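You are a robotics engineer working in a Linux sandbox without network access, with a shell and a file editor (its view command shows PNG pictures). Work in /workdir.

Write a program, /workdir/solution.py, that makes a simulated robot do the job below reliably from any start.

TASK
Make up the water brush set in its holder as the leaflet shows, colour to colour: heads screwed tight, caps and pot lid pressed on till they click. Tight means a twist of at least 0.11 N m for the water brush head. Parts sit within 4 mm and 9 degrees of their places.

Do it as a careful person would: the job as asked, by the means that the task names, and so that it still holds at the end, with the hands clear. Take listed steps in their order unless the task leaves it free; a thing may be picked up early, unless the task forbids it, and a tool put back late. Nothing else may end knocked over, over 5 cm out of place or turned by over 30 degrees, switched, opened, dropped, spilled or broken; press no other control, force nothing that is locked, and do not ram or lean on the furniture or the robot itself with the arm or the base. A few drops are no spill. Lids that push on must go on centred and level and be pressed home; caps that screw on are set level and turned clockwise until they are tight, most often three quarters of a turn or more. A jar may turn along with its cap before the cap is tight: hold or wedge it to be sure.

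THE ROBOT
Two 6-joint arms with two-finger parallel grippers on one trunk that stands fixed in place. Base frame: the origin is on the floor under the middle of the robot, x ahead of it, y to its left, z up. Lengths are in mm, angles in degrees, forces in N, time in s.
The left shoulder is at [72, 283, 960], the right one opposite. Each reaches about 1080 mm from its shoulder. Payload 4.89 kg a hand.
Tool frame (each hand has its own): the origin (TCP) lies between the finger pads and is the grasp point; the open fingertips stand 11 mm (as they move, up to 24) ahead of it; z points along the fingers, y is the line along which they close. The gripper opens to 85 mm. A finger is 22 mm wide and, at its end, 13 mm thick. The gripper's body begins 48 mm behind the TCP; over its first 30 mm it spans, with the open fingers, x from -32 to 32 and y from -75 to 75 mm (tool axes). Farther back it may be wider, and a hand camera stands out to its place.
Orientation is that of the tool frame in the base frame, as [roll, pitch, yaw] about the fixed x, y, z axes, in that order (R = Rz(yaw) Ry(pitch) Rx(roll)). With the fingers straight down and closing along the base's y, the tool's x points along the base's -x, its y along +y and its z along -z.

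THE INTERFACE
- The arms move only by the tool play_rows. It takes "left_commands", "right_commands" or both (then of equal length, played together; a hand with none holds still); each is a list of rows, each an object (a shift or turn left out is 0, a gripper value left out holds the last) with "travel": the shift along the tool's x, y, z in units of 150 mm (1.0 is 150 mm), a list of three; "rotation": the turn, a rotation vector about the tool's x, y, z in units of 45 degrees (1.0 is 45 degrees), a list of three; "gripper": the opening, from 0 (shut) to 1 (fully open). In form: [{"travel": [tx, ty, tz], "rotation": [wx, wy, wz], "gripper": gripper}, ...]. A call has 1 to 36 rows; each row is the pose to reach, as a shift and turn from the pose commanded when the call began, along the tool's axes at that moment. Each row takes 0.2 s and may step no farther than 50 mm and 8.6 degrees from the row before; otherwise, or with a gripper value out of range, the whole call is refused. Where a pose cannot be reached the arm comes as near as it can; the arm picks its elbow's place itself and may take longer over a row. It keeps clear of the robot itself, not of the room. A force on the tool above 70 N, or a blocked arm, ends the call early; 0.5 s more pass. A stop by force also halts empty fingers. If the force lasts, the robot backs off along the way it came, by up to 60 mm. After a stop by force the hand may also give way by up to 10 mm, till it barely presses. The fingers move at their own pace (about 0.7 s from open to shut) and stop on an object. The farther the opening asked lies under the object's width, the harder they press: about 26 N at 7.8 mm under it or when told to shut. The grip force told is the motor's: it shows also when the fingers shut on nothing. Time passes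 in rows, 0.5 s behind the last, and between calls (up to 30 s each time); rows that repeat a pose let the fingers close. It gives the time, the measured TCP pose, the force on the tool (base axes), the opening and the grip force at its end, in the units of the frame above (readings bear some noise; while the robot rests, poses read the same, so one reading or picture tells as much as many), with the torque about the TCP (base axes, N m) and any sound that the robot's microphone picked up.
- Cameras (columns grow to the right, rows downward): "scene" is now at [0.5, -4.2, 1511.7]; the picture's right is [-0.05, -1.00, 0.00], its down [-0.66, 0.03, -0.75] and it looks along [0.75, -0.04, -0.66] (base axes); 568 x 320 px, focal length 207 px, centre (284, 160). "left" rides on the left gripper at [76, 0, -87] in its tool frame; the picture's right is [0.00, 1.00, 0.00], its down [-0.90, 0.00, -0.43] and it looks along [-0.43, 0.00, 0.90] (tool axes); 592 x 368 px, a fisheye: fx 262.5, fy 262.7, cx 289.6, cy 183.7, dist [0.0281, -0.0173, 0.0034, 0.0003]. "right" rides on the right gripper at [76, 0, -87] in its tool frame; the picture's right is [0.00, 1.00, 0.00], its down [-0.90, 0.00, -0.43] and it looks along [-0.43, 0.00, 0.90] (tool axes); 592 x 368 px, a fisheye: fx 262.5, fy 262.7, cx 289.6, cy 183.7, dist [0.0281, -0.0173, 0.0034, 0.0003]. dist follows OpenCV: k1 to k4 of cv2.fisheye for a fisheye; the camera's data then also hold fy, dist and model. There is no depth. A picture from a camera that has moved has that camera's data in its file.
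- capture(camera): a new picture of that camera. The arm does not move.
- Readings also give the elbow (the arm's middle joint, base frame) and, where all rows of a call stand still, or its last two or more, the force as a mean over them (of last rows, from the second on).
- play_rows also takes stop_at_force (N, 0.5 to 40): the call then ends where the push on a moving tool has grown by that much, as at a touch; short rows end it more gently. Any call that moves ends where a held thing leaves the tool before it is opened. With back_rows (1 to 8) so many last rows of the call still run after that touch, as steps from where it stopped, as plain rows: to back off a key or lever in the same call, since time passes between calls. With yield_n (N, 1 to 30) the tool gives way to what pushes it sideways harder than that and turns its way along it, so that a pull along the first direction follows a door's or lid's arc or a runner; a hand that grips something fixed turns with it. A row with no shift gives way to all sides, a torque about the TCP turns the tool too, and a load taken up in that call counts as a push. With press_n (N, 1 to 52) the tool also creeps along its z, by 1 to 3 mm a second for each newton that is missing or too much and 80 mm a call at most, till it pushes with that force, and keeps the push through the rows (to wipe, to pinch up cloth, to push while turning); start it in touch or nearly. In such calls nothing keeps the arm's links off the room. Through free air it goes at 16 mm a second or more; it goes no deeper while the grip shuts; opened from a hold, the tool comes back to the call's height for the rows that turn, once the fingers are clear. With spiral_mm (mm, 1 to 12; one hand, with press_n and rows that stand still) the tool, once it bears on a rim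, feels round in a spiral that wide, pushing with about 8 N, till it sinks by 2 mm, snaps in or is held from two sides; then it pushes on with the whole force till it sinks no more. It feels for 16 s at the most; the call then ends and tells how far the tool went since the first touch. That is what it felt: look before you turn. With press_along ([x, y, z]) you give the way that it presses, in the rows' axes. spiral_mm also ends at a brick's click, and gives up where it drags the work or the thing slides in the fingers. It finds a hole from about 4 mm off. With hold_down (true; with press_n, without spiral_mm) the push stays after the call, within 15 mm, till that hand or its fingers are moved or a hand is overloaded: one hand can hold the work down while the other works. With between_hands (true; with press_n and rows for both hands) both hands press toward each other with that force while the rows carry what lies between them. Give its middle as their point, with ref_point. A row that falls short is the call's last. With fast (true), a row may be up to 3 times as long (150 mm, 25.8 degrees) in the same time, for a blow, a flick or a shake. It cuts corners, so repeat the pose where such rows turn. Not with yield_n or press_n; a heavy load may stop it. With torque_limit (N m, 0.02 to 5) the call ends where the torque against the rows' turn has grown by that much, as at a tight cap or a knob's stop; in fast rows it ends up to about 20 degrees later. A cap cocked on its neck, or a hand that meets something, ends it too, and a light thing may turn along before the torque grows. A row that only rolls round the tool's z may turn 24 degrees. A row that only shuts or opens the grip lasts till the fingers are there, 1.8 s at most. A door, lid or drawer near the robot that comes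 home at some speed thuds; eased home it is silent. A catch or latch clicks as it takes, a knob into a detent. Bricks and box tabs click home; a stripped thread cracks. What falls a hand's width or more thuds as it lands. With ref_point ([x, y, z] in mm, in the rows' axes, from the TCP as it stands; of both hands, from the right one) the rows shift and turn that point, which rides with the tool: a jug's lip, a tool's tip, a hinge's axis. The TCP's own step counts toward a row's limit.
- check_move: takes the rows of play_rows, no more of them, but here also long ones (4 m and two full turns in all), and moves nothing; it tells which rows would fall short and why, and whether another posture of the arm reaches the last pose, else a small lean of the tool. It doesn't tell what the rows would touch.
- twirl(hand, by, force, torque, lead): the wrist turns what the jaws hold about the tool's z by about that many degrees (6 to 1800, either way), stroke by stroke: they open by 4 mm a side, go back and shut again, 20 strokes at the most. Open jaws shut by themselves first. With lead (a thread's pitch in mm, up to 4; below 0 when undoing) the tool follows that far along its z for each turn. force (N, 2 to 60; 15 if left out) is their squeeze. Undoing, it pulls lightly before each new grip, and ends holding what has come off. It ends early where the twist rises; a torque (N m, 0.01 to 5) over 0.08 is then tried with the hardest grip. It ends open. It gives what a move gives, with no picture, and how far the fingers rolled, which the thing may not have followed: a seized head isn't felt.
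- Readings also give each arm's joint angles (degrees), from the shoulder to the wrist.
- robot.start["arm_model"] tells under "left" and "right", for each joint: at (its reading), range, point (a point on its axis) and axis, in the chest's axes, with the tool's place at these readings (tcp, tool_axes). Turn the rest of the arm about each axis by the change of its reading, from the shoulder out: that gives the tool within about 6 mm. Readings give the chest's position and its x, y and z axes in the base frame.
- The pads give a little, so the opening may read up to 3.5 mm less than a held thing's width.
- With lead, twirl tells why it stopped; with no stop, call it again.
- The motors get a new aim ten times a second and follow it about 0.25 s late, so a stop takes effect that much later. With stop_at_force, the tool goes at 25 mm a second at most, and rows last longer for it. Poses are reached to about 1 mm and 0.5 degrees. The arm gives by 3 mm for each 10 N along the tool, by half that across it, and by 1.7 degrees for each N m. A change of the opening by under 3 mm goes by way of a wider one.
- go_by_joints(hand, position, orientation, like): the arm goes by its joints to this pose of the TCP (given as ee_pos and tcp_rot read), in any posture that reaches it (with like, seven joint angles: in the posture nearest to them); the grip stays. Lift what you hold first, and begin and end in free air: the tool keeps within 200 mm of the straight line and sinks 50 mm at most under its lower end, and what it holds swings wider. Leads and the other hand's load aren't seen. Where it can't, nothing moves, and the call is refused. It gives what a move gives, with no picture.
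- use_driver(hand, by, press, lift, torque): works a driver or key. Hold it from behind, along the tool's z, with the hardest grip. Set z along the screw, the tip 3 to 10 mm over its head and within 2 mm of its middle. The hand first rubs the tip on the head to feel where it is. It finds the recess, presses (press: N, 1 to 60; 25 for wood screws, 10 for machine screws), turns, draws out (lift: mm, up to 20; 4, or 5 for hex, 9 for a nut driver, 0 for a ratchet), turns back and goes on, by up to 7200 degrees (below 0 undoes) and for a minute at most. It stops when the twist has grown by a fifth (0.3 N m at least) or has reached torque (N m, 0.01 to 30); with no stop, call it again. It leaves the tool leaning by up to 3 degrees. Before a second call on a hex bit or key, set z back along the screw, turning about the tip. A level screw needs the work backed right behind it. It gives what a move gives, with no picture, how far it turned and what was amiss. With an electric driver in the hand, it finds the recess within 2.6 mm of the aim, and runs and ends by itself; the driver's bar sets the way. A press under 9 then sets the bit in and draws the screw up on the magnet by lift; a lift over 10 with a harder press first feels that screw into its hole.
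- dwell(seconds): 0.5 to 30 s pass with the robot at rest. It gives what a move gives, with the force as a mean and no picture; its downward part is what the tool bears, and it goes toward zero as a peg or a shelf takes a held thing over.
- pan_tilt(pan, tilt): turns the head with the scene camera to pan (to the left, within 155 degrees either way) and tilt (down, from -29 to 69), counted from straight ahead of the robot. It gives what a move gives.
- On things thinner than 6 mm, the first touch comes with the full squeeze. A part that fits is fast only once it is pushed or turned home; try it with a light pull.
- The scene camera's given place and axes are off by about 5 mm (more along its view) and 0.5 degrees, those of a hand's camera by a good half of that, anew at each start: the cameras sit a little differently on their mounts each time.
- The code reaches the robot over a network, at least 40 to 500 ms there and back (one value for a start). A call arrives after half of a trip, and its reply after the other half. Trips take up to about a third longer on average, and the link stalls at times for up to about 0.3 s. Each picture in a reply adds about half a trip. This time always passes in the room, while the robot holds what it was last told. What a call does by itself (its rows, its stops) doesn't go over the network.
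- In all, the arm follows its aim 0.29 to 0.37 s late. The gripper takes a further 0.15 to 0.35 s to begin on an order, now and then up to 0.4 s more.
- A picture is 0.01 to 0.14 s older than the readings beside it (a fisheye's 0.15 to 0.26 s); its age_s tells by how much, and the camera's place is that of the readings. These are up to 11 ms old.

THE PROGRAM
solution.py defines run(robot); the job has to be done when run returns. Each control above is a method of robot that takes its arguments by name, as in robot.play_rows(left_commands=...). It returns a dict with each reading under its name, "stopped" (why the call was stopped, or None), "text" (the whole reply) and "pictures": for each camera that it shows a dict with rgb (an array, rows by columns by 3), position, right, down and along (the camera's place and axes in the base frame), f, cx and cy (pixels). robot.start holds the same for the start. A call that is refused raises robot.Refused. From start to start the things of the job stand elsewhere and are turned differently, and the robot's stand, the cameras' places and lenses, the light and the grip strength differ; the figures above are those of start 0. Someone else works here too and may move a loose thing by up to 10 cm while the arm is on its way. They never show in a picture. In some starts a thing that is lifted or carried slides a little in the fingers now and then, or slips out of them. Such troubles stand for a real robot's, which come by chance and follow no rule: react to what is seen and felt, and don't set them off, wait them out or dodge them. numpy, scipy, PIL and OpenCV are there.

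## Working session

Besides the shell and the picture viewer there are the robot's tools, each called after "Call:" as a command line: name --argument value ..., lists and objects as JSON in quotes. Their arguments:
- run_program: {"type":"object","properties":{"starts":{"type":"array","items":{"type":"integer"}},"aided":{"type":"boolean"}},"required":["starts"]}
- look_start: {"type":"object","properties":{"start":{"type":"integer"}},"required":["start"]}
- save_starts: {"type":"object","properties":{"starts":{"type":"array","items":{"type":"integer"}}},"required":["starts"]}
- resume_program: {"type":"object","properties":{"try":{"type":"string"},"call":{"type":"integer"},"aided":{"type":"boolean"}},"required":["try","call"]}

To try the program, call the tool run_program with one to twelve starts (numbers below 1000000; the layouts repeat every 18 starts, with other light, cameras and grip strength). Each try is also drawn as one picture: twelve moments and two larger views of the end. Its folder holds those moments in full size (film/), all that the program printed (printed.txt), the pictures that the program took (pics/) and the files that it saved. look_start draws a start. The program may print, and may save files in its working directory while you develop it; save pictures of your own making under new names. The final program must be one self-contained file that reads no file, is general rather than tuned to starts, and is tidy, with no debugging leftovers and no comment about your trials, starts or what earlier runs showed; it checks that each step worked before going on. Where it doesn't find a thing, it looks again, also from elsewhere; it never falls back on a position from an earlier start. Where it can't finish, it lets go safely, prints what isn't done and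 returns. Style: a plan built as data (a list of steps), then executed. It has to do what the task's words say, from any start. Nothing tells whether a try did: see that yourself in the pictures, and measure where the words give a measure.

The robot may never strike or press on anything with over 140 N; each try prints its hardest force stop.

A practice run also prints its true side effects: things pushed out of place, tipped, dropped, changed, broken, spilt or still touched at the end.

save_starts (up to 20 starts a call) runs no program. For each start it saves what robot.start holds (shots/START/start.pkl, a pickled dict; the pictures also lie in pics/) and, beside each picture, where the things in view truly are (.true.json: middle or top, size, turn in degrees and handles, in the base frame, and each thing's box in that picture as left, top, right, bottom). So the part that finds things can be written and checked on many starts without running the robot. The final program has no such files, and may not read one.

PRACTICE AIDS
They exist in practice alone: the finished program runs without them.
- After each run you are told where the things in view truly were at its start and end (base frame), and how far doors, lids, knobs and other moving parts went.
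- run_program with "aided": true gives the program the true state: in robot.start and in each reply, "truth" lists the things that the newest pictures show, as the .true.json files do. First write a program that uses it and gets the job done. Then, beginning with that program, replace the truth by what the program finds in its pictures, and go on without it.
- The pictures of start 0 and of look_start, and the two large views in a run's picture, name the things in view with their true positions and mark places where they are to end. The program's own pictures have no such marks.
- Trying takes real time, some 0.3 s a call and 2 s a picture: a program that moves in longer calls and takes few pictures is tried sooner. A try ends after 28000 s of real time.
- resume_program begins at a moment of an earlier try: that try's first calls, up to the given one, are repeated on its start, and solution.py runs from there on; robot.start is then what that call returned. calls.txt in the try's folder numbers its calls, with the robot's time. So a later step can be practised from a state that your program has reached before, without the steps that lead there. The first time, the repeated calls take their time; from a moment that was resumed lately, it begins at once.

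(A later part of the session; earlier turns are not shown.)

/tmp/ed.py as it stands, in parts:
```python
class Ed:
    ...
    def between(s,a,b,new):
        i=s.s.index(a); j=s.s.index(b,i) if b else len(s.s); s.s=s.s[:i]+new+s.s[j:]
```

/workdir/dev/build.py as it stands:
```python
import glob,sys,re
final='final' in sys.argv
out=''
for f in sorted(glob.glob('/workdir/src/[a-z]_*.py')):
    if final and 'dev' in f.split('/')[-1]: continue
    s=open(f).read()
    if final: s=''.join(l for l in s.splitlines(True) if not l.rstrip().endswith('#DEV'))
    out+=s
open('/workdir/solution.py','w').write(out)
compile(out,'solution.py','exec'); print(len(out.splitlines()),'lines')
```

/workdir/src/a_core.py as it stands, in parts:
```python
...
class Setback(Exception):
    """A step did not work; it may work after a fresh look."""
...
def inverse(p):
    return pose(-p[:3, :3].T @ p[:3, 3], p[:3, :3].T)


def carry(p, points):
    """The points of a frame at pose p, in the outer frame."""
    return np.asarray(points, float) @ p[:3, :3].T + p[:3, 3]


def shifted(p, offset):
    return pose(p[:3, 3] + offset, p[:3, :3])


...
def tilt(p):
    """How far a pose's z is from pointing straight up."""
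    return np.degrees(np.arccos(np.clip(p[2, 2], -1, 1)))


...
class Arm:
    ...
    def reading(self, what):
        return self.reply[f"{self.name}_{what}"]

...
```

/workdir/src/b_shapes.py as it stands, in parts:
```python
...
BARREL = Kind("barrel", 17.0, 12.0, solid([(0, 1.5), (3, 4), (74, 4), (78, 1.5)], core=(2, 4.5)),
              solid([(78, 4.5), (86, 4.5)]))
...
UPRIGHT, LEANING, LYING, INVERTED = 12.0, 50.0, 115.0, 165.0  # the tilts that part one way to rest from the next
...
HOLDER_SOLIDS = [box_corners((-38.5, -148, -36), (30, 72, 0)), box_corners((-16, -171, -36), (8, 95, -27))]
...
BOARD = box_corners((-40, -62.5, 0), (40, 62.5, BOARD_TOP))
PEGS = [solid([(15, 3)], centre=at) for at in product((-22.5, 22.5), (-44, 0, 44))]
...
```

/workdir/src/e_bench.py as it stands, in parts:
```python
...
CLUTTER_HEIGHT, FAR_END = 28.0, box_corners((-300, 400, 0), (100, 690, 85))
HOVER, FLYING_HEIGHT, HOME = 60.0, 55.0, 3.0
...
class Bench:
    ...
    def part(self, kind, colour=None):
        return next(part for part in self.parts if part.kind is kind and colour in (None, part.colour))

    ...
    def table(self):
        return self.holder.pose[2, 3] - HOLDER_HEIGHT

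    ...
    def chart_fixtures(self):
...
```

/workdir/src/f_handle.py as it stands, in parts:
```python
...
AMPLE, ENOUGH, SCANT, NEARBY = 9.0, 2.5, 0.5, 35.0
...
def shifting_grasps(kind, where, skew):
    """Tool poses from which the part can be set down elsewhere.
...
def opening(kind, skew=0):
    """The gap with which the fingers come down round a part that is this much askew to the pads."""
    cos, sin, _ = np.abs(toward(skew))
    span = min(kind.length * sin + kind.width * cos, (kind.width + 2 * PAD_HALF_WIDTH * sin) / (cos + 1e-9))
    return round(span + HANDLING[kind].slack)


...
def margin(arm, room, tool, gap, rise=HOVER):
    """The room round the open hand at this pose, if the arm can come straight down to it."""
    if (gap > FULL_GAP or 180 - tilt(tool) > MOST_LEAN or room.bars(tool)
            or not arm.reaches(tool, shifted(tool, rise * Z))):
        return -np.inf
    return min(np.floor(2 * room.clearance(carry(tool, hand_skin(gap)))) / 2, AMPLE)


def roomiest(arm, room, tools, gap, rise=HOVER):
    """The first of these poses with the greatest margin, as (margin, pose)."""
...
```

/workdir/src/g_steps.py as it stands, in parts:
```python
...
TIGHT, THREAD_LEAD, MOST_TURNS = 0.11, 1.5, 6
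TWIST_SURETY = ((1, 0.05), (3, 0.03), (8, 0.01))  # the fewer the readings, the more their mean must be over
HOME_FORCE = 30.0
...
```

View /workdir/pics/t.png

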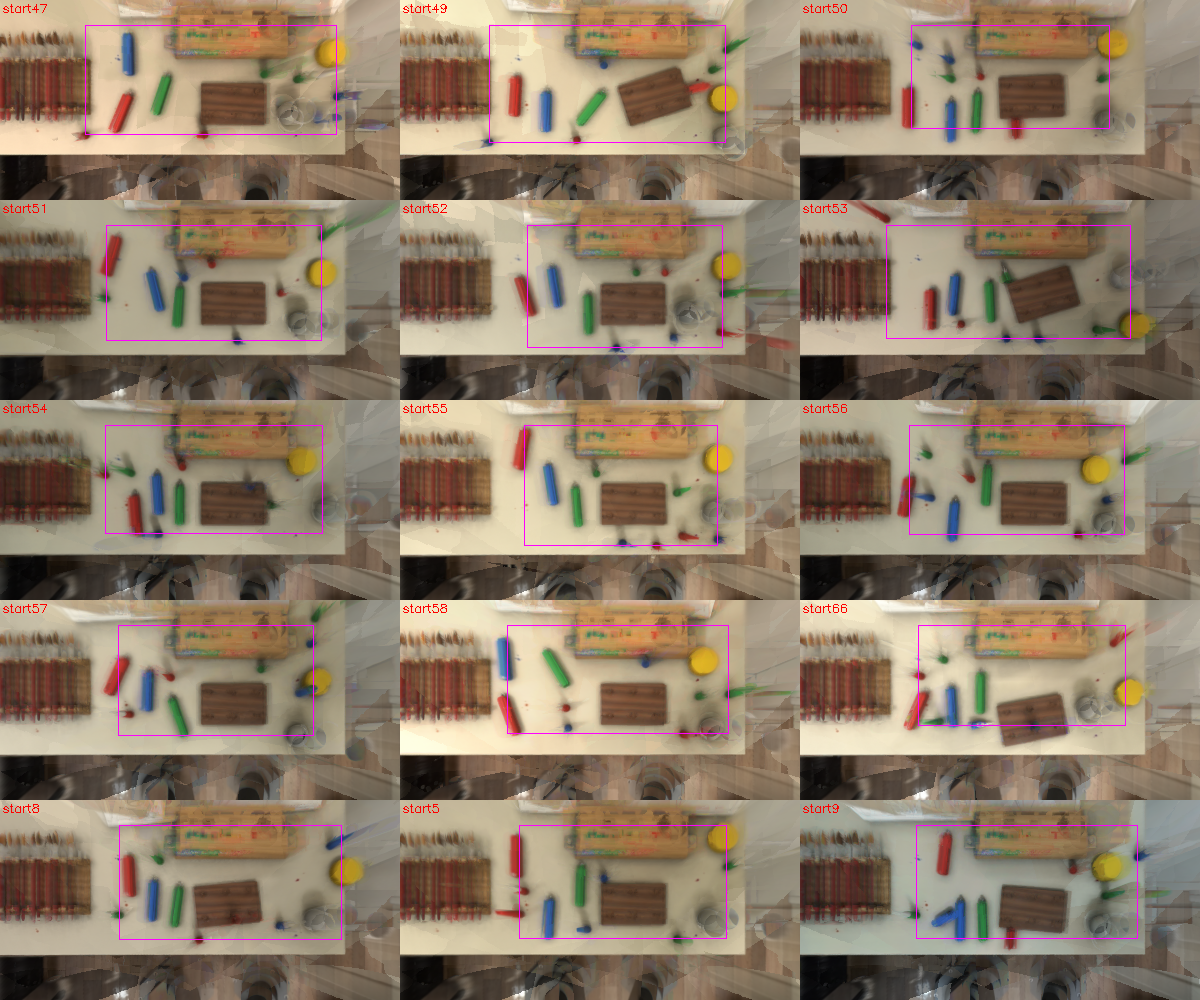

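```bash
cd /workdir && python - <<'E'
exec(open('/tmp/ed.py').read())
with Ed('src/e_bench.py') as r:
    r.between("    def chart_fixtures(self):","\n\ndef on_seat",'''    def chart_fixtures(self):
        """Notes what else is on the table. A part may overhang the table's edge, but its middle cannot."""
        seen, parts = self.seen, [part for part in self.parts if part.pose is not None]
        board = [] if seen.board is None else [carry(seen.board, body) for body in [BOARD] + PEGS]
        blocks = [carry(self.holder.pose, body) for body in HOLDER_SOLIDS] + board
        strangers = seen.strangers(blocks + [body for part in parts for body in part.solids])
        self.fixtures = board + [np.c_[points[:, :2], np.full(len(points), self.table + CLUTTER_HEIGHT)]
                                 for points in strangers]
        if self.table_area is None:
            borne = carry(inverse(self.holder.pose), np.vstack(blocks + [part.middle for part in parts]))
            self.table_area = borne.min(0)[:2] + TABLE_RIM, borne.max(0)[:2] - TABLE_RIM
''')
    r("HOVER, FLYING_HEIGHT, HOME = 60.0, 55.0, 3.0","HOVER, FLYING_HEIGHT, HOME, TABLE_RIM = 60.0, 55.0, 3.0, 18.0")
with Ed('src/f_handle.py') as r:
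    r('''    kind, stands, (low, high) = part.kind, tilt(part.pose) < LEANING and part.kind is not BARREL, bench.table_area
    spots = [carry(bench.holder.pose, (x, y, 0))
             for x, y in product(*(np.arange(a + 25, b - 25, 15) for a, b in zip(low[:2], high[:2])))]
''','''    kind, stands = part.kind, tilt(part.pose) < LEANING and part.kind is not BARREL
    spots = [carry(bench.holder.pose, (x, y, 0))
             for x, y in product(*(np.arange(low, high, 15) for low, high in zip(*bench.table_area)))]
''')
    r('''            middle = carry(inverse(bench.holder.pose), top + length * way)
            if ((low < middle) & (middle < high))[:2].all() and roomiest(
                    arm, room, shifting_grasps(kind, where, 0)[:8], opening(kind))[0] >= 2 * ENOUGH:
                for tool in tools:
                    if all(margin(arm, room, shifted(tool, far * way), 0) > SCANT for far in range(0, length + 1, 10)):
                        return arm, tool, length * way
''','''            middle = carry(inverse(bench.holder.pose), top + length * way)[:2]
            spare, _ = roomiest(arm, room, shifting_grasps(kind, where, 0)[:8], opening(kind))
            for tool in tools if spare >= 2 * ENOUGH and (low < middle).all() and (middle < high).all() else ():
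                if all(margin(arm, room, shifted(tool, far * way), 0) > SCANT for far in range(0, length + 1, 10)):
                    return arm, tool, length * way
''')
with Ed('src/g_steps.py') as r:
    r('''    if step.part.pose is None:
        raise Setback(f"the {step.part} is nowhere to be seen")
    for shifts_left in (4, 3, 2, 1, 0):
''','''    for shifts_left in (4, 3, 2, 1, 0):
        if step.part.pose is None:
            raise Setback(f"the {step.part} is nowhere to be seen")
''')
    r('''        if clicked or arm.reading("wrist_force")[2] > HOME_FORCE:
            part.fast = True
''','''        if clicked or arm.reading("wrist_force")[2] > HOME_FORCE:
            print(f"The {part} {'has clicked' if 'snap' in arm.sounds else 'goes no farther'}.")
            part.fast = True
''')
    r('''            if any(np.mean(twists[-count:]) > TIGHT + surety for count, surety in TWIST_SURETY):
                part.fast = True
                return
''','''            for count, surety in TWIST_SURETY:
                if np.mean(twists[-count:]) > TIGHT + surety:
                    print(f"The {part} is tight at {np.mean(twists[-count:]):.2f} N m.")
                    part.fast = True
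                    return
''')
with Ed('src/h_dev.py') as r:
    r("PATIENCE = 3\n","")
    r("SETUPS = ['edge', 'wall', 'edge']","SETUPS = []")
    r("ONLY = ('barrel',)","ONLY = ()")
    r("np.arange(a + 10, b - 10, 15)","np.arange(a, b, 15)")
with Ed('dev/t6.py') as r:
    r("+board+[x for p in b.parts for x in p.solids]","+board+[p.middle for p in b.parts]")
    r("b.table_area=c.min(0),c.max(0)","b.table_area=c.min(0)[:2]+TABLE_RIM,c.max(0)[:2]-TABLE_RIM")
E
awk 'length>120 && !/#DEV/ {print FILENAME": "FNR}' src/[a-g]*.py; (timeout 570 python dev/t6.py 1 2 3 4 5 6 > /tmp/t6a.txt & timeout 570 python dev/t6.py 8 9 12 13 14 15 > /tmp/t6b.txt; wait); grep -E "=====|SETBACK|shift|time" /tmp/t6a.txt /tmp/t6b.txt | cut -d: -f2- | sed 's/fetch \* -[^;]*;//' | cut -c1-170
```

```text
===== 1 [941. -20. 776.]
 shift * left skew 0 margin 9.0 9.0 from [806.62  45.45 745.98] to [777.89  39.28 745.98] -45 ; fetch * 9.0 left -45 ; | seat 9.0 0 | green barrel 78 1000
 shift * left skew 0 margin 9.0 9.0 from [849.63  95.88 745.98] to [853.01  99.14 745.98] -105 ; fetch * 9.0 left -105 ; | seat 5.5 0 | blue barrel 56 874
 shift * left skew 0 margin 9.0 9.0 from [918.88 151.39 745.98] to [913.07 129.02 745.98] -75 ; fetch * 9.0 left -75 ; | seat 5.0 0 | red barrel 69 910
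time 24
===== 2 [891. -20. 776.]
 shift * left skew 0 margin 4.5 9.0 from [798.29  25.21 746.11] to [734.61  38.37 746.11] 0 ; fetch * 9.0 left 0 ; | seat 9.0 0 | green barrel 85 1000
 shift * left skew 0 margin 9.0 9.0 from [728.19  91.25 746.11] to [734.61  98.37 746.11] 0 ; fetch * 9.0 left 0 ; | seat 5.0 0 | blue barrel 74 874
 shift * left skew 0 margin 5.0 9.0 from [775.81 181.65 746.11] to [749.61 158.36 746.11] 15 ; fetch * 9.0 left 15 ; | seat 5.5 0 | red barrel 82 922
time 26
===== 3 [841. -20. 776.]
 shift * left skew 0 margin 9.0 9.0 from [685.75  42.25 745.69] to [682.45  44.53 745.7 ] 0 ; fetch * 9.0 left 0 ; | seat 9.0 0 | green barrel 82 1000
 shift * left skew 0 margin 9.0 9.0 from [737.43 100.95 745.69] to [712.38 104.56 745.7 ] 75 ; fetch * 9.0 left 75 ; | seat 5.0 0 | blue barrel 62 874
 shift * left skew 0 margin 9.0 9.0 from [766.04 161.97 745.7 ] to [772.35 134.63 745.7 ] -105 ; fetch * 9.0 left -105 ; | seat 5.5 0 | red barrel 66 898
time 26
===== 4 [891. -20. 776.]
 shift * left skew 0 margin 9.0 9.0 from [831.19  85.33 745.92] to [826.34 106.5  745.92] -90 ; fetch * 9.0 left -90 ; | seat 9.0 0 | green barrel 68 1000
 shift * left skew 0 margin 5.0 9.0 from [848.58 184.37 745.92] to [841.38 151.49 745.92] 15 ; fetch * 9.0 left 15 ; | seat 5.5 0 | blue barrel 73 874
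 shift * left skew 0 margin 9.0 9.0 from [738.8  176.57 745.92] to [736.38 151.58 745.92] -45 ; fetch * 9.0 left -45 ; | seat 5.0 0 | red barrel 70 874
time 26
===== 5 [841. -70. 776.]
 shift * right skew 0 margin 9.0 5.0 from [746.74 -11.87 746.19] to [765.26  45.63 746.19] 60 ; fetch * 6.5 left 60 ; | seat 9.0 0 | green barrel 111 1000
 shift * left skew 0 margin 9.0 9.0 from [683.34  49.55 746.19] to [690.26  45.54 746.19] 0 ; fetch * 9.0 left 0 ; | seat 5.0 0 | blue barrel 85 874
 shift * left skew 0 margin 9.0 9.0 from [804.44 111.84 746.19] to [810.2   90.69 746.19] -75 ; fetch * 9.0 left -75 ; | seat 5.5 0 | red barrel 68 922
time 27
===== 6 [891. -20. 776.]
 shift * left skew 0 margin 9.0 9.0 from [755.96  41.42 745.59] to [744.45  43.11 745.59] 15 ; fetch * 9.0 left 15 ; | seat 9.0 0 | green barrel 83 1000
 shift * left skew 0 margin 9.0 9.0 from [849.21 178.78 745.59] to [789.45  58.1  745.59] 15 ; fetch * 9.0 left 15 ; | seat 5.5 0 | blue barrel 73 874
 shift * left skew 0 margin 9.0 9.0 from [862.27 119.09 745.59] to [849.46 118.09 745.59] -90 ; fetch * 9.0 left -90 ; | seat 5.0 0 | red barrel 62 898
time 27
===== 8 [890.  30. 776.]
 shift * left skew 0 margin 9.0 9.0 from [756.25  95.39 745.83] to [709.21 100.04 745.83] 0 ; fetch * 9.0 left 0 ; | seat 9.0 0 | green barrel 84 1000
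 shift * left skew 0 margin 9.0 9.0 from [768.21 142.37 745.83] to [769.19 130.07 745.83] 15 ; fetch * 9.0 left 15 ; | seat 5.0 0 | blue barrel 76 874
 shift * left skew 0 margin 9.0 9.0 from [816.16 186.73 745.83] to [814.15 190.1  745.83] -90 ; fetch * 9.0 left -90 ; | seat 5.5 0 | red barrel 61 886
time 28
===== 9 [891. -20. 776.]
 shift * left skew 0 margin 9.0 9.0 from [728.13  33.46 745.79] to [786.87 148.34 745.79] 60 ; fetch * 9.0 left 60 ; | seat 9.0 0 | green barrel 82 1000
 shift * left skew 0 margin 9.0 9.0 from [728.65  77.47 745.79] to [741.93  58.31 745.79] 0 ; fetch * 9.0 left 0 ; | seat 5.0 0 | blue barrel 75 874
 shift * left skew 0 margin 9.0 9.0 from [858.9  107.42 745.79] to [861.89 118.39 745.79] -45 ; fetch * 9.0 left -45 ; | seat 5.5 0 | red barrel 72 910
time 27
===== 12 [841.  30. 776.]
 shift * left skew 0 margin 9.0 9.0 from [733.23  87.57 746.05] to [754.38 102.44 746.06] 30 ; fetch * 9.0 left 30 ; | seat 9.0 0 | green barrel 75 1000
 shift * left skew 0 margin 9.0 9.0 from [706.12 144.33 746.06] to [724.38 132.44 746.06] 90 ; fetch * 9.0 left 90 ; | seat 5.0 0 | blue barrel 131 874
 shift * left skew 0 margin 9.0 9.0 from [699.69 212.45 746.06] to [724.39 177.44 746.06] -75 ; fetch * 9.0 left -75 ; | seat 5.5 0 | red barrel 73 874
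 shift * left skew 0 margin 9.0 9.0 from [671.39 100.51 747.71] to [664.38 102.45 747.71] -30 ; fetch * 9.0 left -30 ; | seat 9.0 -10 ; | stroke left -20 -110 | blue head
time 34
===== 13 [891. -20. 776.]
 shift * left skew 0 margin 9.0 9.0 from [753.18  16.97 745.76] to [749.33  20.9  745.76] -120 ; fetch * 9.0 left -120 ; | seat 9.0 0 | green barrel 64 1000
 shift * left skew 0 margin 9.0 9.0 from [746.61 105.22 745.76] to [749.35 110.9  745.76] -30 ; fetch * 9.0 left -30 ; | seat 5.5 0 | blue barrel 72 874
 shift * left skew 0 margin 9.0 9.0 from [776.48 165.14 745.76] to [779.36 155.9  745.76] 30 ; fetch * 9.0 left 30 ; | seat 5.0 0 | red barrel 76 922
time 29
===== 14 [891. -70. 776.]
 shift * right skew 0 margin 9.0 9.0 from [744.52  -4.03 745.81] to [747.2  -12.42 745.81] 0 ; fetch * 9.0 right 0 ; | seat 9.0 0 | green barrel 81 1000
 shift * left skew 0 margin 9.0 9.0 from [727.45  46.47 745.81] to [732.14  47.56 745.81] -120 ; fetch * 9.0 left -120 ; | seat 5.0 0 | blue barrel 75 1000
 shift * left skew 0 margin 9.0 9.0 from [754.27 127.9  745.81] to [747.08 107.58 745.81] 15 ; fetch * 9.0 left 15 ; | seat 5.5 0 | red barrel 91 922
time 24
===== 15 [891. 130. 776.]
 shift * left skew 0 margin 9.0 9.0 from [756.14 191.32 746.02] to [722.83 211.1  746.02] -60 ; fetch * 9.0 left -60 ; | seat 9.0 0 | green barrel 68 1000
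 shift * left skew 0 margin 9.0 9.0 from [787.15 236.75 746.02] to [782.84 241.07 746.02] 15 ; fetch * 9.0 left 15 ; | seat 5.5 0 | blue barrel 79 874
 shift * left skew 0 margin 9.0 9.0 from [855.53 322.17 746.02] to [857.87 316.04 746.02] 45 ; fetch * 9.0 left 45 ; | seat 5.0 0 | red barrel 77 922
time 26
```

```bash
cd /workdir && python dev/build.py final && grep -n "DEV\|log(\|DEBUG\|record(" solution.py; python -m pyflakes solution.py 2>/dev/null | head; rm -rf /tmp/src_028; cp -r src /tmp/src_028; cp solution.py /tmp/solution_028.py
```

```text
1607 lines
434:        ratio = np.log((self.rgb + 12) / (np.median(shown if len(shown) > 200 else self.rgb.reshape(-1, 3), 0) + 12))
632:        on, left, right = np.log(sample(view.rgb, pixels) + 12) @ CONTRAST["blue"]
644:        rim, *within = np.log(sample(view.rgb, pixels).sum(1) + 36).reshape(3, -1).mean(1)
```

Call:
run_program --starts '[59,60,61,62,63,64,65,72,73,74,75,84]'

```text
start 59: the program ran to its end; ended at 1606 s after 664 calls; force stops 0; side effects: none; picture: runs/028_start59/film.png
truly, at the start (base frame, mm): water brush barrel middle [687.0, 50.0, 746.0], turned -94.0 degrees; water brush barrel middle [750.0, -12.0, 746.0], turned -91.0 degrees; water brush barrel middle [808.0, 112.0, 746.0], turned -89.0 degrees; water pot middle [682.0, -264.0, 761.0], turned 162.0 degrees; water brush head middle [765.0, -57.0, 763.0], turned -29.0 degrees; water brush cap middle [663.0, -24.0, 760.0], turned 10.0 degrees; water brush head middle [787.0, -302.0, 763.0], turned -13.0 degrees; water brush cap middle [642.0, -203.0, 760.0], turned 98.0 degrees; water brush head middle [738.0, 99.0, 762.0], turned 86.0 degrees; water brush cap middle [693.0, 109.0, 760.0], turned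 54.0 degrees; water pot lid middle [840.0, -289.0, 746.0], turned 90.0 degrees; thin brush middle [762.0, 183.0, 755.0], turned -90.0 degrees; thick brush middle [762.0, 210.0, 757.0], turned -90.0 degrees; thick brush middle [762.0, 239.0, 757.0], turned -90.0 degrees; thin brush middle [762.0, 270.0, 755.0], turned -90.0 degrees; notched board middle [747.0, 255.0, 748.0], turned -90.0 degrees
truly, at the end (base frame, mm): water brush barrel middle [841.0, -25.0, 791.0], turned -94.0 degrees; water brush barrel middle [841.0, -70.0, 791.0], turned -93.0 degrees; water brush barrel middle [841.0, -115.0, 791.0], turned -94.0 degrees; water pot middle [839.0, -180.0, 783.0], turned 178.0 degrees; water brush head middle [841.0, -25.0, 850.0], turned -82.0 degrees; water brush cap middle [841.0, -25.0, 863.0], turned -8.0 degrees; water brush head middle [841.0, -70.0, 850.0], turned -7.0 degrees; water brush cap middle [841.0, -70.0, 863.0], turned 98.0 degrees; water brush head middle [841.0, -115.0, 849.0], turned -8.0 degrees; water brush cap middle [841.0, -115.0, 863.0], turned 76.0 degrees; water pot lid middle [839.0, -180.0, 802.0], turned 81.0 degrees; brass knob middle [672.0, 435.0, 750.0], turned -90.0 degrees; spacer sleeve middle [732.0, 545.0, 760.0], turned -90.0 degrees; thick brush middle [762.0, 326.0, 757.0], turned -90.0 degrees; thin brush middle [762.0, 299.0, 755.0], turned -90.0 degrees; thin brush middle [762.0, 270.0, 755.0], turned -90.0 degrees
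Setback: something is in the way of the green barrel.
The green head is tight at 0.16 N m.
The blue head is tight at 0.16 N m.
The red head is tight at 0.19 N m.
The green cap has clicked.
The blue cap has clicked.
The red cap has clicked.
The yellow lid has clicked.
The water brush set is made up.

start 60: the program ran to its end; ended at 1291 s after 587 calls; force stops 0; side effects: none; picture: runs/028_start60/film.png
truly, at the start (base frame, mm): water brush barrel middle [853.0, 179.0, 746.0], turned -87.0 degrees; water brush barrel middle [760.0, 41.0, 746.0], turned -94.0 degrees; water brush barrel middle [866.0, 119.0, 746.0], turned -84.0 degrees; water pot middle [697.0, -183.0, 761.0], turned 90.0 degrees; water brush head middle [731.0, 120.0, 763.0], turned 131.0 degrees; water brush cap middle [785.0, 135.0, 760.0], turned -64.0 degrees; water brush head middle [766.0, -82.0, 771.0], turned -22.0 degrees; water brush cap middle [724.0, -260.0, 760.0], turned -111.0 degrees; water brush head middle [809.0, 27.0, 762.0], turned -36.0 degrees; water brush cap middle [774.0, 96.0, 760.0], turned 71.0 degrees; water pot lid middle [808.0, -208.0, 746.0], turned -124.0 degrees; brass knob middle [722.0, 485.0, 750.0], turned -90.0 degrees; thick brush middle [812.0, 289.0, 757.0], turned -90.0 degrees; notched board middle [797.0, 305.0, 748.0], turned -90.0 degrees; thin brush middle [812.0, 320.0, 755.0], turned -90.0 degrees; thick brush middle [812.0, 260.0, 757.0], turned -90.0 degrees
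truly, at the end (base frame, mm): water brush barrel middle [891.0, 25.0, 791.0], turned -93.0 degrees; water brush barrel middle [891.0, -20.0, 791.0], turned -94.0 degrees; water brush barrel middle [891.0, -65.0, 791.0], turned -92.0 degrees; water pot middle [890.0, -130.0, 783.0], turned 110.0 degrees; water brush head middle [891.0, 25.0, 850.0], turned 88.0 degrees; water brush cap middle [891.0, 25.0, 863.0], turned -44.0 degrees; water brush head middle [891.0, -20.0, 850.0], turned -75.0 degrees; water brush cap middle [891.0, -20.0, 863.0], turned -111.0 degrees; water brush head middle [891.0, -65.0, 849.0], turned -177.0 degrees; water brush cap middle [891.0, -65.0, 863.0], turned 91.0 degrees; water pot lid middle [890.0, -130.0, 802.0], turned -96.0 degrees; brass knob middle [722.0, 485.0, 750.0], turned -90.0 degrees; thick brush middle [812.0, 376.0, 757.0], turned -90.0 degrees; thin brush middle [812.0, 349.0, 755.0], turned -90.0 degrees; thin brush middle [812.0, 320.0, 755.0], turned -90.0 degrees; notched board middle [797.0, 305.0, 748.0], turned -90.0 degrees
The green head is tight at 0.17 N m.
The blue head is tight at 0.18 N m.
The red head is tight at 0.16 N m.
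The green cap has clicked.
The blue cap has clicked.
The red cap has clicked.
The yellow lid has clicked.
The water brush set is made up.

start 61: the program ran to its end; ended at 1374 s after 648 calls; force stops 0; side effects: none; picture: runs/028_start61/film.png
truly, at the start (base frame, mm): water brush barrel middle [801.0, 145.0, 746.0], turned -80.0 degrees; water brush barrel middle [737.0, 81.0, 746.0], turned -83.0 degrees; water brush barrel middle [768.0, 200.0, 746.0], turned -92.0 degrees; water pot middle [692.0, -155.0, 761.0], turned 161.0 degrees; water brush head middle [691.0, -20.0, 763.0], turned -1.0 degrees; water brush cap middle [845.0, -103.0, 760.0], turned -156.0 degrees; water brush head middle [763.0, -209.0, 763.0], turned -9.0 degrees; water brush cap middle [764.0, -162.0, 760.0], turned 150.0 degrees; water brush head middle [808.0, -122.0, 762.0], turned 122.0 degrees; water brush cap middle [905.0, 206.0, 760.0], turned 161.0 degrees; water pot lid middle [828.0, -205.0, 746.0], turned -14.0 degrees; thin brush middle [812.0, 283.0, 755.0], turned -90.0 degrees; thick brush middle [812.0, 310.0, 757.0], turned -90.0 degrees; thick brush middle [812.0, 339.0, 757.0], turned -90.0 degrees; notched board middle [797.0, 355.0, 748.0], turned -90.0 degrees; thin brush middle [812.0, 370.0, 755.0], turned -90.0 degrees
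truly, at the end (base frame, mm): water brush barrel middle [891.0, 75.0, 791.0], turned -94.0 degrees; water brush barrel middle [891.0, 30.0, 791.0], turned -94.0 degrees; water brush barrel middle [891.0, -15.0, 791.0], turned -95.0 degrees; water pot middle [889.0, -80.0, 783.0], turned 179.0 degrees; water brush head middle [891.0, 75.0, 850.0], turned 76.0 degrees; water brush cap middle [891.0, 75.0, 863.0], turned -176.0 degrees; water brush head middle [891.0, 30.0, 850.0], turned -35.0 degrees; water brush cap middle [891.0, 30.0, 863.0], turned -150.0 degrees; water brush head middle [891.0, -15.0, 849.0], turned 147.0 degrees; water brush cap middle [891.0, -15.0, 863.0], turned 180.0 degrees; water pot lid middle [889.0, -80.0, 802.0], turned 4.0 degrees; brass knob middle [722.0, 535.0, 750.0], turned -90.0 degrees; thick brush middle [812.0, 426.0, 757.0], turned -90.0 degrees; thin brush middle [812.0, 399.0, 755.0], turned -90.0 degrees; thin brush middle [812.0, 370.0, 755.0], turned -90.0 degrees; notched board middle [797.0, 355.0, 748.0], turned -90.0 degrees
The green head is tight at 0.17 N m.
The blue head is tight at 0.18 N m.
The red head is tight at 0.18 N m.
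The green cap has clicked.
The blue cap has clicked.
The red cap has clicked.
The yellow lid has clicked.
The water brush set is made up.

start 62: the program ran to its end; ended at 1248 s after 612 calls; force stops 0; side effects: none; picture: runs/028_start62/film.png
truly, at the start (base frame, mm): water brush barrel middle [772.0, 142.0, 746.0], turned -94.0 degrees; water brush barrel middle [760.0, 95.0, 746.0], turned -98.0 degrees; water brush barrel middle [820.0, 187.0, 746.0], turned -87.0 degrees; water pot middle [732.0, -176.0, 761.0], turned 100.0 degrees; water brush head middle [720.0, -108.0, 763.0], turned 72.0 degrees; water brush cap middle [879.0, -209.0, 760.0], turned 82.0 degrees; water brush head middle [742.0, 211.0, 763.0], turned -99.0 degrees; water brush cap middle [849.0, 130.0, 760.0], turned -155.0 degrees; water brush head middle [691.0, 52.0, 762.0], turned -5.0 degrees; water brush cap middle [729.0, -15.0, 768.0], turned -66.0 degrees; water pot lid middle [825.0, -233.0, 746.0], turned 147.0 degrees; thin brush middle [812.0, 283.0, 755.0], turned -90.0 degrees; thick brush middle [812.0, 310.0, 757.0], turned -90.0 degrees; thick brush middle [812.0, 339.0, 757.0], turned -90.0 degrees; notched board middle [797.0, 355.0, 748.0], turned -90.0 degrees; thin brush middle [812.0, 370.0, 755.0], turned -90.0 degrees
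truly, at the end (base frame, mm): water brush barrel middle [891.0, 75.0, 791.0], turned -94.0 degrees; water brush barrel middle [891.0, 30.0, 791.0], turned -93.0 degrees; water brush barrel middle [891.0, -15.0, 791.0], turned -95.0 degrees; water pot middle [889.0, -79.0, 783.0], turned 122.0 degrees; water brush head middle [891.0, 75.0, 850.0], turned 159.0 degrees; water brush cap middle [891.0, 75.0, 863.0], turned 63.0 degrees; water brush head middle [891.0, 30.0, 850.0], turned -92.0 degrees; water brush cap middle [891.0, 30.0, 863.0], turned -127.0 degrees; water brush head middle [891.0, -15.0, 849.0], turned 20.0 degrees; water brush cap middle [891.0, -15.0, 863.0], turned -46.0 degrees; water pot lid middle [889.0, -79.0, 802.0], turned 176.0 degrees; brass knob middle [722.0, 535.0, 750.0], turned -90.0 degrees; thick brush middle [812.0, 426.0, 757.0], turned -90.0 degrees; thin brush middle [812.0, 399.0, 755.0], turned -90.0 degrees; thin brush middle [812.0, 370.0, 755.0], turned -90.0 degrees; notched board middle [797.0, 355.0, 748.0], turned -90.0 degrees
The green head is tight at 0.14 N m.
The blue head is tight at 0.17 N m.
The red head is tight at 0.18 N m.
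The green cap has clicked.
The blue cap has clicked.
The red cap has clicked.
The yellow lid has clicked.
The water brush set is made up.

start 63: the program ran to its end; ended at 1606 s after 678 calls; force stops 0; side effects: none; picture: runs/028_start63/film.png
truly, at the start (base frame, mm): water brush barrel middle [733.0, 78.0, 746.0], turned -91.0 degrees; water brush barrel middle [732.0, 34.0, 746.0], turned -88.0 degrees; water brush barrel middle [863.0, 107.0, 746.0], turned -96.0 degrees; water pot middle [718.0, -198.0, 761.0], turned 104.0 degrees; water brush head middle [857.0, -275.0, 763.0], turned -177.0 degrees; water brush cap middle [733.0, 110.0, 748.0], turned -148.0 degrees; water brush head middle [741.0, 168.0, 763.0], turned 59.0 degrees; water brush cap middle [780.0, -210.0, 760.0], turned -125.0 degrees; water brush head middle [831.0, -145.0, 762.0], turned -102.0 degrees; water brush cap middle [694.0, -21.0, 748.0], turned 88.0 degrees; water pot lid middle [834.0, -208.0, 746.0], turned -70.0 degrees; thick brush middle [812.0, 260.0, 757.0], turned -90.0 degrees; thin brush middle [812.0, 233.0, 755.0], turned -90.0 degrees; thick brush middle [812.0, 289.0, 757.0], turned -90.0 degrees; thin brush middle [812.0, 320.0, 755.0], turned -90.0 degrees; notched board middle [797.0, 305.0, 748.0], turned -90.0 degrees
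truly, at the end (base frame, mm): water brush barrel middle [891.0, 25.0, 791.0], turned -93.0 degrees; water brush barrel middle [891.0, -20.0, 791.0], turned -93.0 degrees; water brush barrel middle [891.0, -65.0, 791.0], turned -94.0 degrees; water pot middle [890.0, -130.0, 783.0], turned 123.0 degrees; water brush head middle [891.0, 25.0, 850.0], turned 151.0 degrees; water brush cap middle [891.0, 25.0, 863.0], turned 13.0 degrees; water brush head middle [891.0, -20.0, 850.0], turned 67.0 degrees; water brush cap middle [891.0, -20.0, 863.0], turned -124.0 degrees; water brush head middle [891.0, -65.0, 849.0], turned -76.0 degrees; water brush cap middle [891.0, -65.0, 863.0], turned -57.0 degrees; water pot lid middle [890.0, -130.0, 802.0], turned -58.0 degrees; brass knob middle [722.0, 485.0, 750.0], turned -90.0 degrees; thick brush middle [812.0, 376.0, 757.0], turned -90.0 degrees; thin brush middle [812.0, 349.0, 755.0], turned -90.0 degrees; thin brush middle [812.0, 320.0, 755.0], turned -90.0 degrees; notched board middle [797.0, 305.0, 748.0], turned -90.0 degrees
Setback: the left arm stopped in row 6 (left hand): the held thing left the tool; the commanded pose is now the measured one.
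Setback: the blue barrel came down on something.
The green head is tight at 0.14 N m.
The blue head is tight at 0.14 N m.
The red head is tight at 0.18 N m.
Setback: the red head is not right down on its seat.
The green cap has clicked.
The blue cap has clicked.
The red cap has clicked.
The yellow lid has clicked.
The water brush set is made up.

start 64: the program ran to its end; ended at 1312 s after 587 calls; force stops 0; side effects: none; picture: runs/028_start64/film.png
truly, at the start (base frame, mm): water brush barrel middle [694.0, 191.0, 746.0], turned -98.0 degrees; water brush barrel middle [687.0, 141.0, 746.0], turned -89.0 degrees; water brush barrel middle [773.0, 260.0, 746.0], turned -99.0 degrees; water pot middle [641.0, -155.0, 761.0], turned -22.0 degrees; water brush head middle [642.0, 62.0, 763.0], turned 70.0 degrees; water brush cap middle [768.0, 218.0, 760.0], turned 29.0 degrees; water brush head middle [751.0, -57.0, 763.0], turned 24.0 degrees; water brush cap middle [652.0, -91.0, 760.0], turned -19.0 degrees; water brush head middle [828.0, 215.0, 762.0], turned 80.0 degrees; water brush cap middle [705.0, -127.0, 760.0], turned -29.0 degrees; water pot lid middle [834.0, -149.0, 746.0], turned -151.0 degrees; thin brush middle [762.0, 333.0, 755.0], turned -90.0 degrees; thick brush middle [762.0, 360.0, 757.0], turned -90.0 degrees; thick brush middle [762.0, 389.0, 757.0], turned -90.0 degrees; thin brush middle [762.0, 420.0, 755.0], turned -90.0 degrees; notched board middle [747.0, 405.0, 748.0], turned -90.0 degrees
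truly, at the end (base frame, mm): water brush barrel middle [841.0, 125.0, 791.0], turned -94.0 degrees; water brush barrel middle [841.0, 80.0, 791.0], turned -93.0 degrees; water brush barrel middle [841.0, 35.0, 791.0], turned -94.0 degrees; water pot middle [840.0, -29.0, 783.0], turned 6.0 degrees; water brush head middle [841.0, 125.0, 850.0], turned 35.0 degrees; water brush cap middle [841.0, 125.0, 863.0], turned 8.0 degrees; water brush head middle [841.0, 80.0, 850.0], turned 70.0 degrees; water brush cap middle [841.0, 80.0, 863.0], turned -1.0 degrees; water brush head middle [841.0, 35.0, 849.0], turned 107.0 degrees; water brush cap middle [841.0, 35.0, 863.0], turned -10.0 degrees; water pot lid middle [840.0, -29.0, 802.0], turned -130.0 degrees; thick brush middle [762.0, 389.0, 757.0], turned -90.0 degrees; thin brush middle [762.0, 420.0, 755.0], turned -90.0 degrees; thin brush middle [762.0, 449.0, 755.0], turned -90.0 degrees; notched board middle [747.0, 405.0, 748.0], turned -90.0 degrees; thick brush middle [762.0, 476.0, 757.0], turned -90.0 degrees
The green head is tight at 0.17 N m.
The blue head is tight at 0.19 N m.
The red head is tight at 0.23 N m.
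The green cap has clicked.
The blue cap has clicked.
The red cap has clicked.
Setback: the white pot is not in the fingers.
The yellow lid has clicked.
The water brush set is made up.

start 65: the program ran to its end; ended at 1328 s after 546 calls; force stops 0; side effects: none; picture: runs/028_start65/film.png
truly, at the start (base frame, mm): water brush barrel middle [812.0, 188.0, 746.0], turned -89.0 degrees; water brush barrel middle [733.0, 124.0, 746.0], turned -108.0 degrees; water brush barrel middle [698.0, 201.0, 746.0], turned -112.0 degrees; water pot middle [694.0, -124.0, 761.0], turned -54.0 degrees; water brush head middle [728.0, -223.0, 763.0], turned -60.0 degrees; water brush cap middle [682.0, -183.0, 760.0], turned -159.0 degrees; water brush head middle [763.0, -143.0, 763.0], turned 143.0 degrees; water brush cap middle [772.0, -77.0, 760.0], turned -151.0 degrees; water brush head middle [651.0, 279.0, 762.0], turned 78.0 degrees; water brush cap middle [652.0, 42.0, 760.0], turned -158.0 degrees; water pot lid middle [811.0, -204.0, 746.0], turned 90.0 degrees; thick brush middle [762.0, 310.0, 757.0], turned -90.0 degrees; thin brush middle [762.0, 283.0, 755.0], turned -90.0 degrees; thick brush middle [762.0, 339.0, 757.0], turned -90.0 degrees; thin brush middle [762.0, 370.0, 755.0], turned -90.0 degrees; notched board middle [747.0, 355.0, 748.0], turned -90.0 degrees
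truly, at the end (base frame, mm): water brush barrel middle [841.0, 75.0, 791.0], turned -94.0 degrees; water brush barrel middle [841.0, 30.0, 791.0], turned -94.0 degrees; water brush barrel middle [841.0, -15.0, 791.0], turned -93.0 degrees; water pot middle [839.0, -80.0, 783.0], turned -32.0 degrees; water brush head middle [841.0, 75.0, 850.0], turned -94.0 degrees; water brush cap middle [841.0, 75.0, 863.0], turned -180.0 degrees; water brush head middle [841.0, 30.0, 850.0], turned 149.0 degrees; water brush cap middle [841.0, 30.0, 863.0], turned -92.0 degrees; water brush head middle [841.0, -15.0, 849.0], turned 103.0 degrees; water brush cap middle [841.0, -15.0, 863.0], turned -137.0 degrees; water pot lid middle [839.0, -80.0, 802.0], turned 106.0 degrees; brass knob middle [672.0, 535.0, 750.0], turned -90.0 degrees; thick brush middle [762.0, 426.0, 757.0], turned -90.0 degrees; thin brush middle [762.0, 399.0, 755.0], turned -90.0 degrees; thin brush middle [762.0, 370.0, 755.0], turned -90.0 degrees; thick brush middle [762.0, 339.0, 757.0], turned -90.0 degrees
The green head is tight at 0.14 N m.
The blue head is tight at 0.18 N m.
The red head is tight at 0.16 N m.
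The green cap has clicked.
The blue cap has clicked.
The red cap has clicked.
The yellow lid has clicked.
The water brush set is made up.

start 72: the program ran to its end; ended at 1580 s after 662 calls; force stops 0; side effects: none; picture: runs/028_start72/film.png
truly, at the start (base frame, mm): water brush barrel middle [785.0, 82.0, 746.0], turned -86.0 degrees; water brush barrel middle [764.0, 39.0, 746.0], turned -90.0 degrees; water brush barrel middle [744.0, 125.0, 746.0], turned -85.0 degrees; water pot middle [748.0, -245.0, 761.0], turned 0.0 degrees; water brush head middle [796.0, -96.0, 771.0], turned -117.0 degrees; water brush cap middle [703.0, 83.0, 760.0], turned -149.0 degrees; water brush head middle [761.0, -139.0, 763.0], turned -145.0 degrees; water brush cap middle [825.0, 137.0, 760.0], turned -136.0 degrees; water brush head middle [821.0, 189.0, 762.0], turned 118.0 degrees; water brush cap middle [837.0, 36.0, 760.0], turned 121.0 degrees; water pot lid middle [846.0, -197.0, 746.0], turned -129.0 degrees; thick brush middle [812.0, 289.0, 757.0], turned -90.0 degrees; thick brush middle [812.0, 260.0, 757.0], turned -90.0 degrees; thin brush middle [812.0, 320.0, 755.0], turned -90.0 degrees; thin brush middle [812.0, 233.0, 755.0], turned -90.0 degrees; notched board middle [797.0, 305.0, 748.0], turned -90.0 degrees
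truly, at the end (base frame, mm): water brush barrel middle [891.0, 25.0, 791.0], turned -92.0 degrees; water brush barrel middle [891.0, -20.0, 791.0], turned -93.0 degrees; water brush barrel middle [891.0, -65.0, 791.0], turned -93.0 degrees; water pot middle [890.0, -129.0, 783.0], turned 21.0 degrees; water brush head middle [891.0, 25.0, 850.0], turned -179.0 degrees; water brush cap middle [891.0, 25.0, 863.0], turned -169.0 degrees; water brush head middle [891.0, -20.0, 850.0], turned -53.0 degrees; water brush cap middle [891.0, -20.0, 863.0], turned -155.0 degrees; water brush head middle [891.0, -65.0, 849.0], turned -137.0 degrees; water brush cap middle [891.0, -65.0, 863.0], turned 142.0 degrees; water pot lid middle [890.0, -129.0, 802.0], turned -138.0 degrees; brass knob middle [722.0, 485.0, 750.0], turned -90.0 degrees; thick brush middle [812.0, 376.0, 757.0], turned -90.0 degrees; thin brush middle [812.0, 349.0, 755.0], turned -90.0 degrees; thin brush middle [812.0, 320.0, 755.0], turned -90.0 degrees; notched board middle [797.0, 305.0, 748.0], turned -90.0 degrees
Setback: the green barrel came down on something.
Setback: something is in the way of the blue barrel.
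The green head is tight at 0.16 N m.
The blue head is tight at 0.14 N m.
The red head is tight at 0.15 N m.
Setback: the left arm stopped in row 14 (left hand): the held thing left the tool; the commanded pose is now the measured one.
The green cap has clicked.
The blue cap has clicked.
The red cap has clicked.
The yellow lid has clicked.
The water brush set is made up.

start 73: the program ran to its end; ended at 1370 s after 756 calls; force stops 0; side effects: none; picture: runs/028_start73/film.png
truly, at the start (base frame, mm): water brush barrel middle [853.0, 96.0, 746.0], turned -81.0 degrees; water brush barrel middle [810.0, 46.0, 746.0], turned -85.0 degrees; water brush barrel middle [922.0, 151.0, 746.0], turned -100.0 degrees; water pot middle [795.0, -223.0, 761.0], turned -89.0 degrees; water brush head middle [742.0, -234.0, 763.0], turned 127.0 degrees; water brush cap middle [735.0, -44.0, 760.0], turned -152.0 degrees; water brush head middle [874.0, 8.0, 763.0], turned -23.0 degrees; water brush cap middle [835.0, -153.0, 760.0], turned -105.0 degrees; water brush head middle [729.0, -111.0, 762.0], turned -110.0 degrees; water brush cap middle [749.0, -163.0, 760.0], turned -9.0 degrees; water pot lid middle [899.0, -229.0, 746.0], turned 4.0 degrees; peg board middle [812.0, -65.0, 747.0], turned -90.0 degrees; thin brush middle [862.0, 233.0, 755.0], turned -90.0 degrees; thick brush middle [862.0, 260.0, 757.0], turned -90.0 degrees; thick brush middle [862.0, 289.0, 757.0], turned -90.0 degrees; notched board middle [847.0, 305.0, 748.0], turned -90.0 degrees
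truly, at the end (base frame, mm): water brush barrel middle [941.0, 25.0, 791.0], turned -93.0 degrees; water brush barrel middle [941.0, -20.0, 791.0], turned -95.0 degrees; water brush barrel middle [941.0, -65.0, 791.0], turned -91.0 degrees; water pot middle [938.0, -130.0, 783.0], turned -69.0 degrees; water brush head middle [941.0, 25.0, 850.0], turned -176.0 degrees; water brush cap middle [941.0, 25.0, 863.0], turned -161.0 degrees; water brush head middle [941.0, -20.0, 850.0], turned -19.0 degrees; water brush cap middle [941.0, -20.0, 863.0], turned -108.0 degrees; water brush head middle [941.0, -65.0, 849.0], turned -81.0 degrees; water brush cap middle [941.0, -65.0, 863.0], turned 10.0 degrees; water pot lid middle [938.0, -130.0, 802.0], turned 5.0 degrees; brass knob middle [772.0, 485.0, 750.0], turned -90.0 degrees; thick brush middle [862.0, 376.0, 757.0], turned -90.0 degrees; thin brush middle [862.0, 349.0, 755.0], turned -90.0 degrees; thin brush middle [862.0, 320.0, 755.0], turned -90.0 degrees; spacer sleeve middle [832.0, 595.0, 760.0], turned -90.0 degrees
The green head is tight at 0.16 N m.
The blue head is tight at 0.18 N m.
The red head is tight at 0.18 N m.
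The green cap has clicked.
The blue cap has clicked.
The red cap has clicked.
The yellow lid has clicked.
The water brush set is made up.

start 74: the program ran to its end; ended at 1350 s after 611 calls; force stops 0; side effects: none; picture: runs/028_start74/film.png
truly, at the start (base frame, mm): water brush barrel middle [732.0, 91.0, 746.0], turned -95.0 degrees; water brush barrel middle [802.0, 25.0, 746.0], turned -94.0 degrees; water brush barrel middle [780.0, 181.0, 746.0], turned -101.0 degrees; water pot middle [721.0, -207.0, 761.0], turned 83.0 degrees; water brush head middle [771.0, -210.0, 763.0], turned -75.0 degrees; water brush cap middle [776.0, 137.0, 760.0], turned 22.0 degrees; water brush head middle [861.0, 143.0, 763.0], turned -120.0 degrees; water brush cap middle [849.0, -250.0, 760.0], turned 147.0 degrees; water brush head middle [701.0, -155.0, 762.0], turned 121.0 degrees; water brush cap middle [813.0, 58.0, 760.0], turned 131.0 degrees; water pot lid middle [829.0, -184.0, 746.0], turned -103.0 degrees; thick brush middle [812.0, 260.0, 757.0], turned -90.0 degrees; thick brush middle [812.0, 289.0, 757.0], turned -90.0 degrees; thin brush middle [812.0, 233.0, 755.0], turned -90.0 degrees; thin brush middle [812.0, 320.0, 755.0], turned -90.0 degrees; notched board middle [797.0, 305.0, 748.0], turned -90.0 degrees
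truly, at the end (base frame, mm): water brush barrel middle [891.0, 25.0, 791.0], turned -94.0 degrees; water brush barrel middle [891.0, -20.0, 791.0], turned -94.0 degrees; water brush barrel middle [891.0, -65.0, 791.0], turned -94.0 degrees; water pot middle [890.0, -129.0, 783.0], turned 100.0 degrees; water brush head middle [891.0, 25.0, 850.0], turned 92.0 degrees; water brush cap middle [891.0, 25.0, 863.0], turned 2.0 degrees; water brush head middle [891.0, -20.0, 850.0], turned -114.0 degrees; water brush cap middle [891.0, -20.0, 863.0], turned 148.0 degrees; water brush head middle [891.0, -65.0, 849.0], turned -174.0 degrees; water brush cap middle [891.0, -65.0, 863.0], turned 142.0 degrees; water pot lid middle [890.0, -129.0, 802.0], turned -73.0 degrees; brass knob middle [722.0, 485.0, 750.0], turned -90.0 degrees; thick brush middle [812.0, 376.0, 757.0], turned -90.0 degrees; thin brush middle [812.0, 349.0, 755.0], turned -90.0 degrees; thin brush middle [812.0, 320.0, 755.0], turned -90.0 degrees; notched board middle [797.0, 305.0, 748.0], turned -90.0 degrees
The green head is tight at 0.14 N m.
The blue head is tight at 0.17 N m.
The red head is tight at 0.18 N m.
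The green cap has clicked.
The blue cap has clicked.
The red cap has clicked.
The yellow lid has clicked.
The water brush set is made up.

start 75: the program ran to its end; ended at 1268 s after 615 calls; force stops 0; side effects: none; picture: runs/028_start75/film.png
truly, at the start (base frame, mm): water brush barrel middle [741.0, 101.0, 746.0], turned -92.0 degrees; water brush barrel middle [689.0, 44.0, 746.0], turned -71.0 degrees; water brush barrel middle [770.0, 160.0, 746.0], turned -114.0 degrees; water pot middle [650.0, -193.0, 761.0], turned 25.0 degrees; water brush head middle [833.0, -219.0, 763.0], turned 135.0 degrees; water brush cap middle [735.0, -196.0, 760.0], turned -99.0 degrees; water brush head middle [782.0, -121.0, 763.0], turned -91.0 degrees; water brush cap middle [884.0, -229.0, 760.0], turned -178.0 degrees; water brush head middle [693.0, 140.0, 762.0], turned 167.0 degrees; water brush cap middle [766.0, 59.0, 760.0], turned -143.0 degrees; water pot lid middle [754.0, -227.0, 746.0], turned -75.0 degrees; thick brush middle [762.0, 289.0, 757.0], turned -90.0 degrees; thin brush middle [762.0, 320.0, 755.0], turned -90.0 degrees; thin brush middle [762.0, 349.0, 755.0], turned -90.0 degrees; thick brush middle [762.0, 260.0, 757.0], turned -90.0 degrees; thick brush middle [762.0, 376.0, 757.0], turned -90.0 degrees
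truly, at the end (base frame, mm): water brush barrel middle [841.0, 25.0, 791.0], turned -95.0 degrees; water brush barrel middle [841.0, -20.0, 791.0], turned -94.0 degrees; water brush barrel middle [841.0, -65.0, 791.0], turned -93.0 degrees; water pot middle [839.0, -129.0, 783.0], turned 46.0 degrees; water brush head middle [841.0, 25.0, 850.0], turned 39.0 degrees; water brush cap middle [841.0, 25.0, 863.0], turned -109.0 degrees; water brush head middle [841.0, -20.0, 850.0], turned -86.0 degrees; water brush cap middle [841.0, -20.0, 863.0], turned -176.0 degrees; water brush head middle [841.0, -65.0, 849.0], turned -166.0 degrees; water brush cap middle [841.0, -65.0, 863.0], turned -125.0 degrees; water pot lid middle [839.0, -129.0, 802.0], turned -57.0 degrees; brass knob middle [672.0, 485.0, 750.0], turned -90.0 degrees; thick brush middle [762.0, 376.0, 757.0], turned -90.0 degrees; thin brush middle [762.0, 349.0, 755.0], turned -90.0 degrees; thin brush middle [762.0, 320.0, 755.0], turned -90.0 degrees; notched board middle [747.0, 305.0, 748.0], turned -90.0 degrees
The green head is tight at 0.18 N m.
The blue head is tight at 0.21 N m.
The red head is tight at 0.18 N m.
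The green cap has clicked.
The blue cap has clicked.
The red cap has clicked.
The yellow lid has clicked.
The water brush set is made up.

start 84: the program ran to its end; ended at 1227 s after 583 calls; force stops 0; side effects: none; picture: runs/028_start84/film.png
truly, at the start (base frame, mm): water brush barrel middle [710.0, 144.0, 746.0], turned -87.0 degrees; water brush barrel middle [737.0, 87.0, 746.0], turned -90.0 degrees; water brush barrel middle [703.0, 211.0, 746.0], turned -114.0 degrees; water pot middle [705.0, -122.0, 761.0], turned -179.0 degrees; water brush head middle [673.0, 85.0, 747.0], turned 9.0 degrees; water brush cap middle [669.0, -13.0, 768.0], turned 101.0 degrees; water brush head middle [801.0, 162.0, 763.0], turned -123.0 degrees; water brush cap middle [678.0, 171.0, 760.0], turned -92.0 degrees; water brush head middle [769.0, 208.0, 762.0], turned 174.0 degrees; water brush cap middle [835.0, -176.0, 760.0], turned 15.0 degrees; water pot lid middle [734.0, -201.0, 746.0], turned 24.0 degrees; thick brush middle [762.0, 339.0, 757.0], turned -90.0 degrees; thin brush middle [762.0, 370.0, 755.0], turned -90.0 degrees; thick brush middle [762.0, 310.0, 757.0], turned -90.0 degrees; thin brush middle [762.0, 399.0, 755.0], turned -90.0 degrees; thick brush middle [762.0, 426.0, 757.0], turned -90.0 degrees
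truly, at the end (base frame, mm): water brush barrel middle [841.0, 75.0, 791.0], turned -94.0 degrees; water brush barrel middle [841.0, 30.0, 791.0], turned -94.0 degrees; water brush barrel middle [841.0, -15.0, 791.0], turned -94.0 degrees; water pot middle [839.0, -79.0, 783.0], turned -160.0 degrees; water brush head middle [841.0, 75.0, 850.0], turned 35.0 degrees; water brush cap middle [841.0, 75.0, 863.0], turned 81.0 degrees; water brush head middle [841.0, 30.0, 850.0], turned -99.0 degrees; water brush cap middle [841.0, 30.0, 863.0], turned -93.0 degrees; water brush head middle [841.0, -15.0, 849.0], turned -161.0 degrees; water brush cap middle [841.0, -15.0, 863.0], turned 36.0 degrees; water pot lid middle [839.0, -79.0, 802.0], turned 45.0 degrees; brass knob middle [672.0, 535.0, 750.0], turned -90.0 degrees; thick brush middle [762.0, 426.0, 757.0], turned -90.0 degrees; thin brush middle [762.0, 399.0, 755.0], turned -90.0 degrees; thin brush middle [762.0, 370.0, 755.0], turned -90.0 degrees; thick brush middle [762.0, 339.0, 757.0], turned -90.0 degrees
The green head is tight at 0.16 N m.
The blue head is tight at 0.19 N m.
The red head is tight at 0.18 N m.
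The green cap has clicked.
The blue cap has clicked.
The red cap has clicked.
The yellow lid has clicked.
The water brush set is made up.
```

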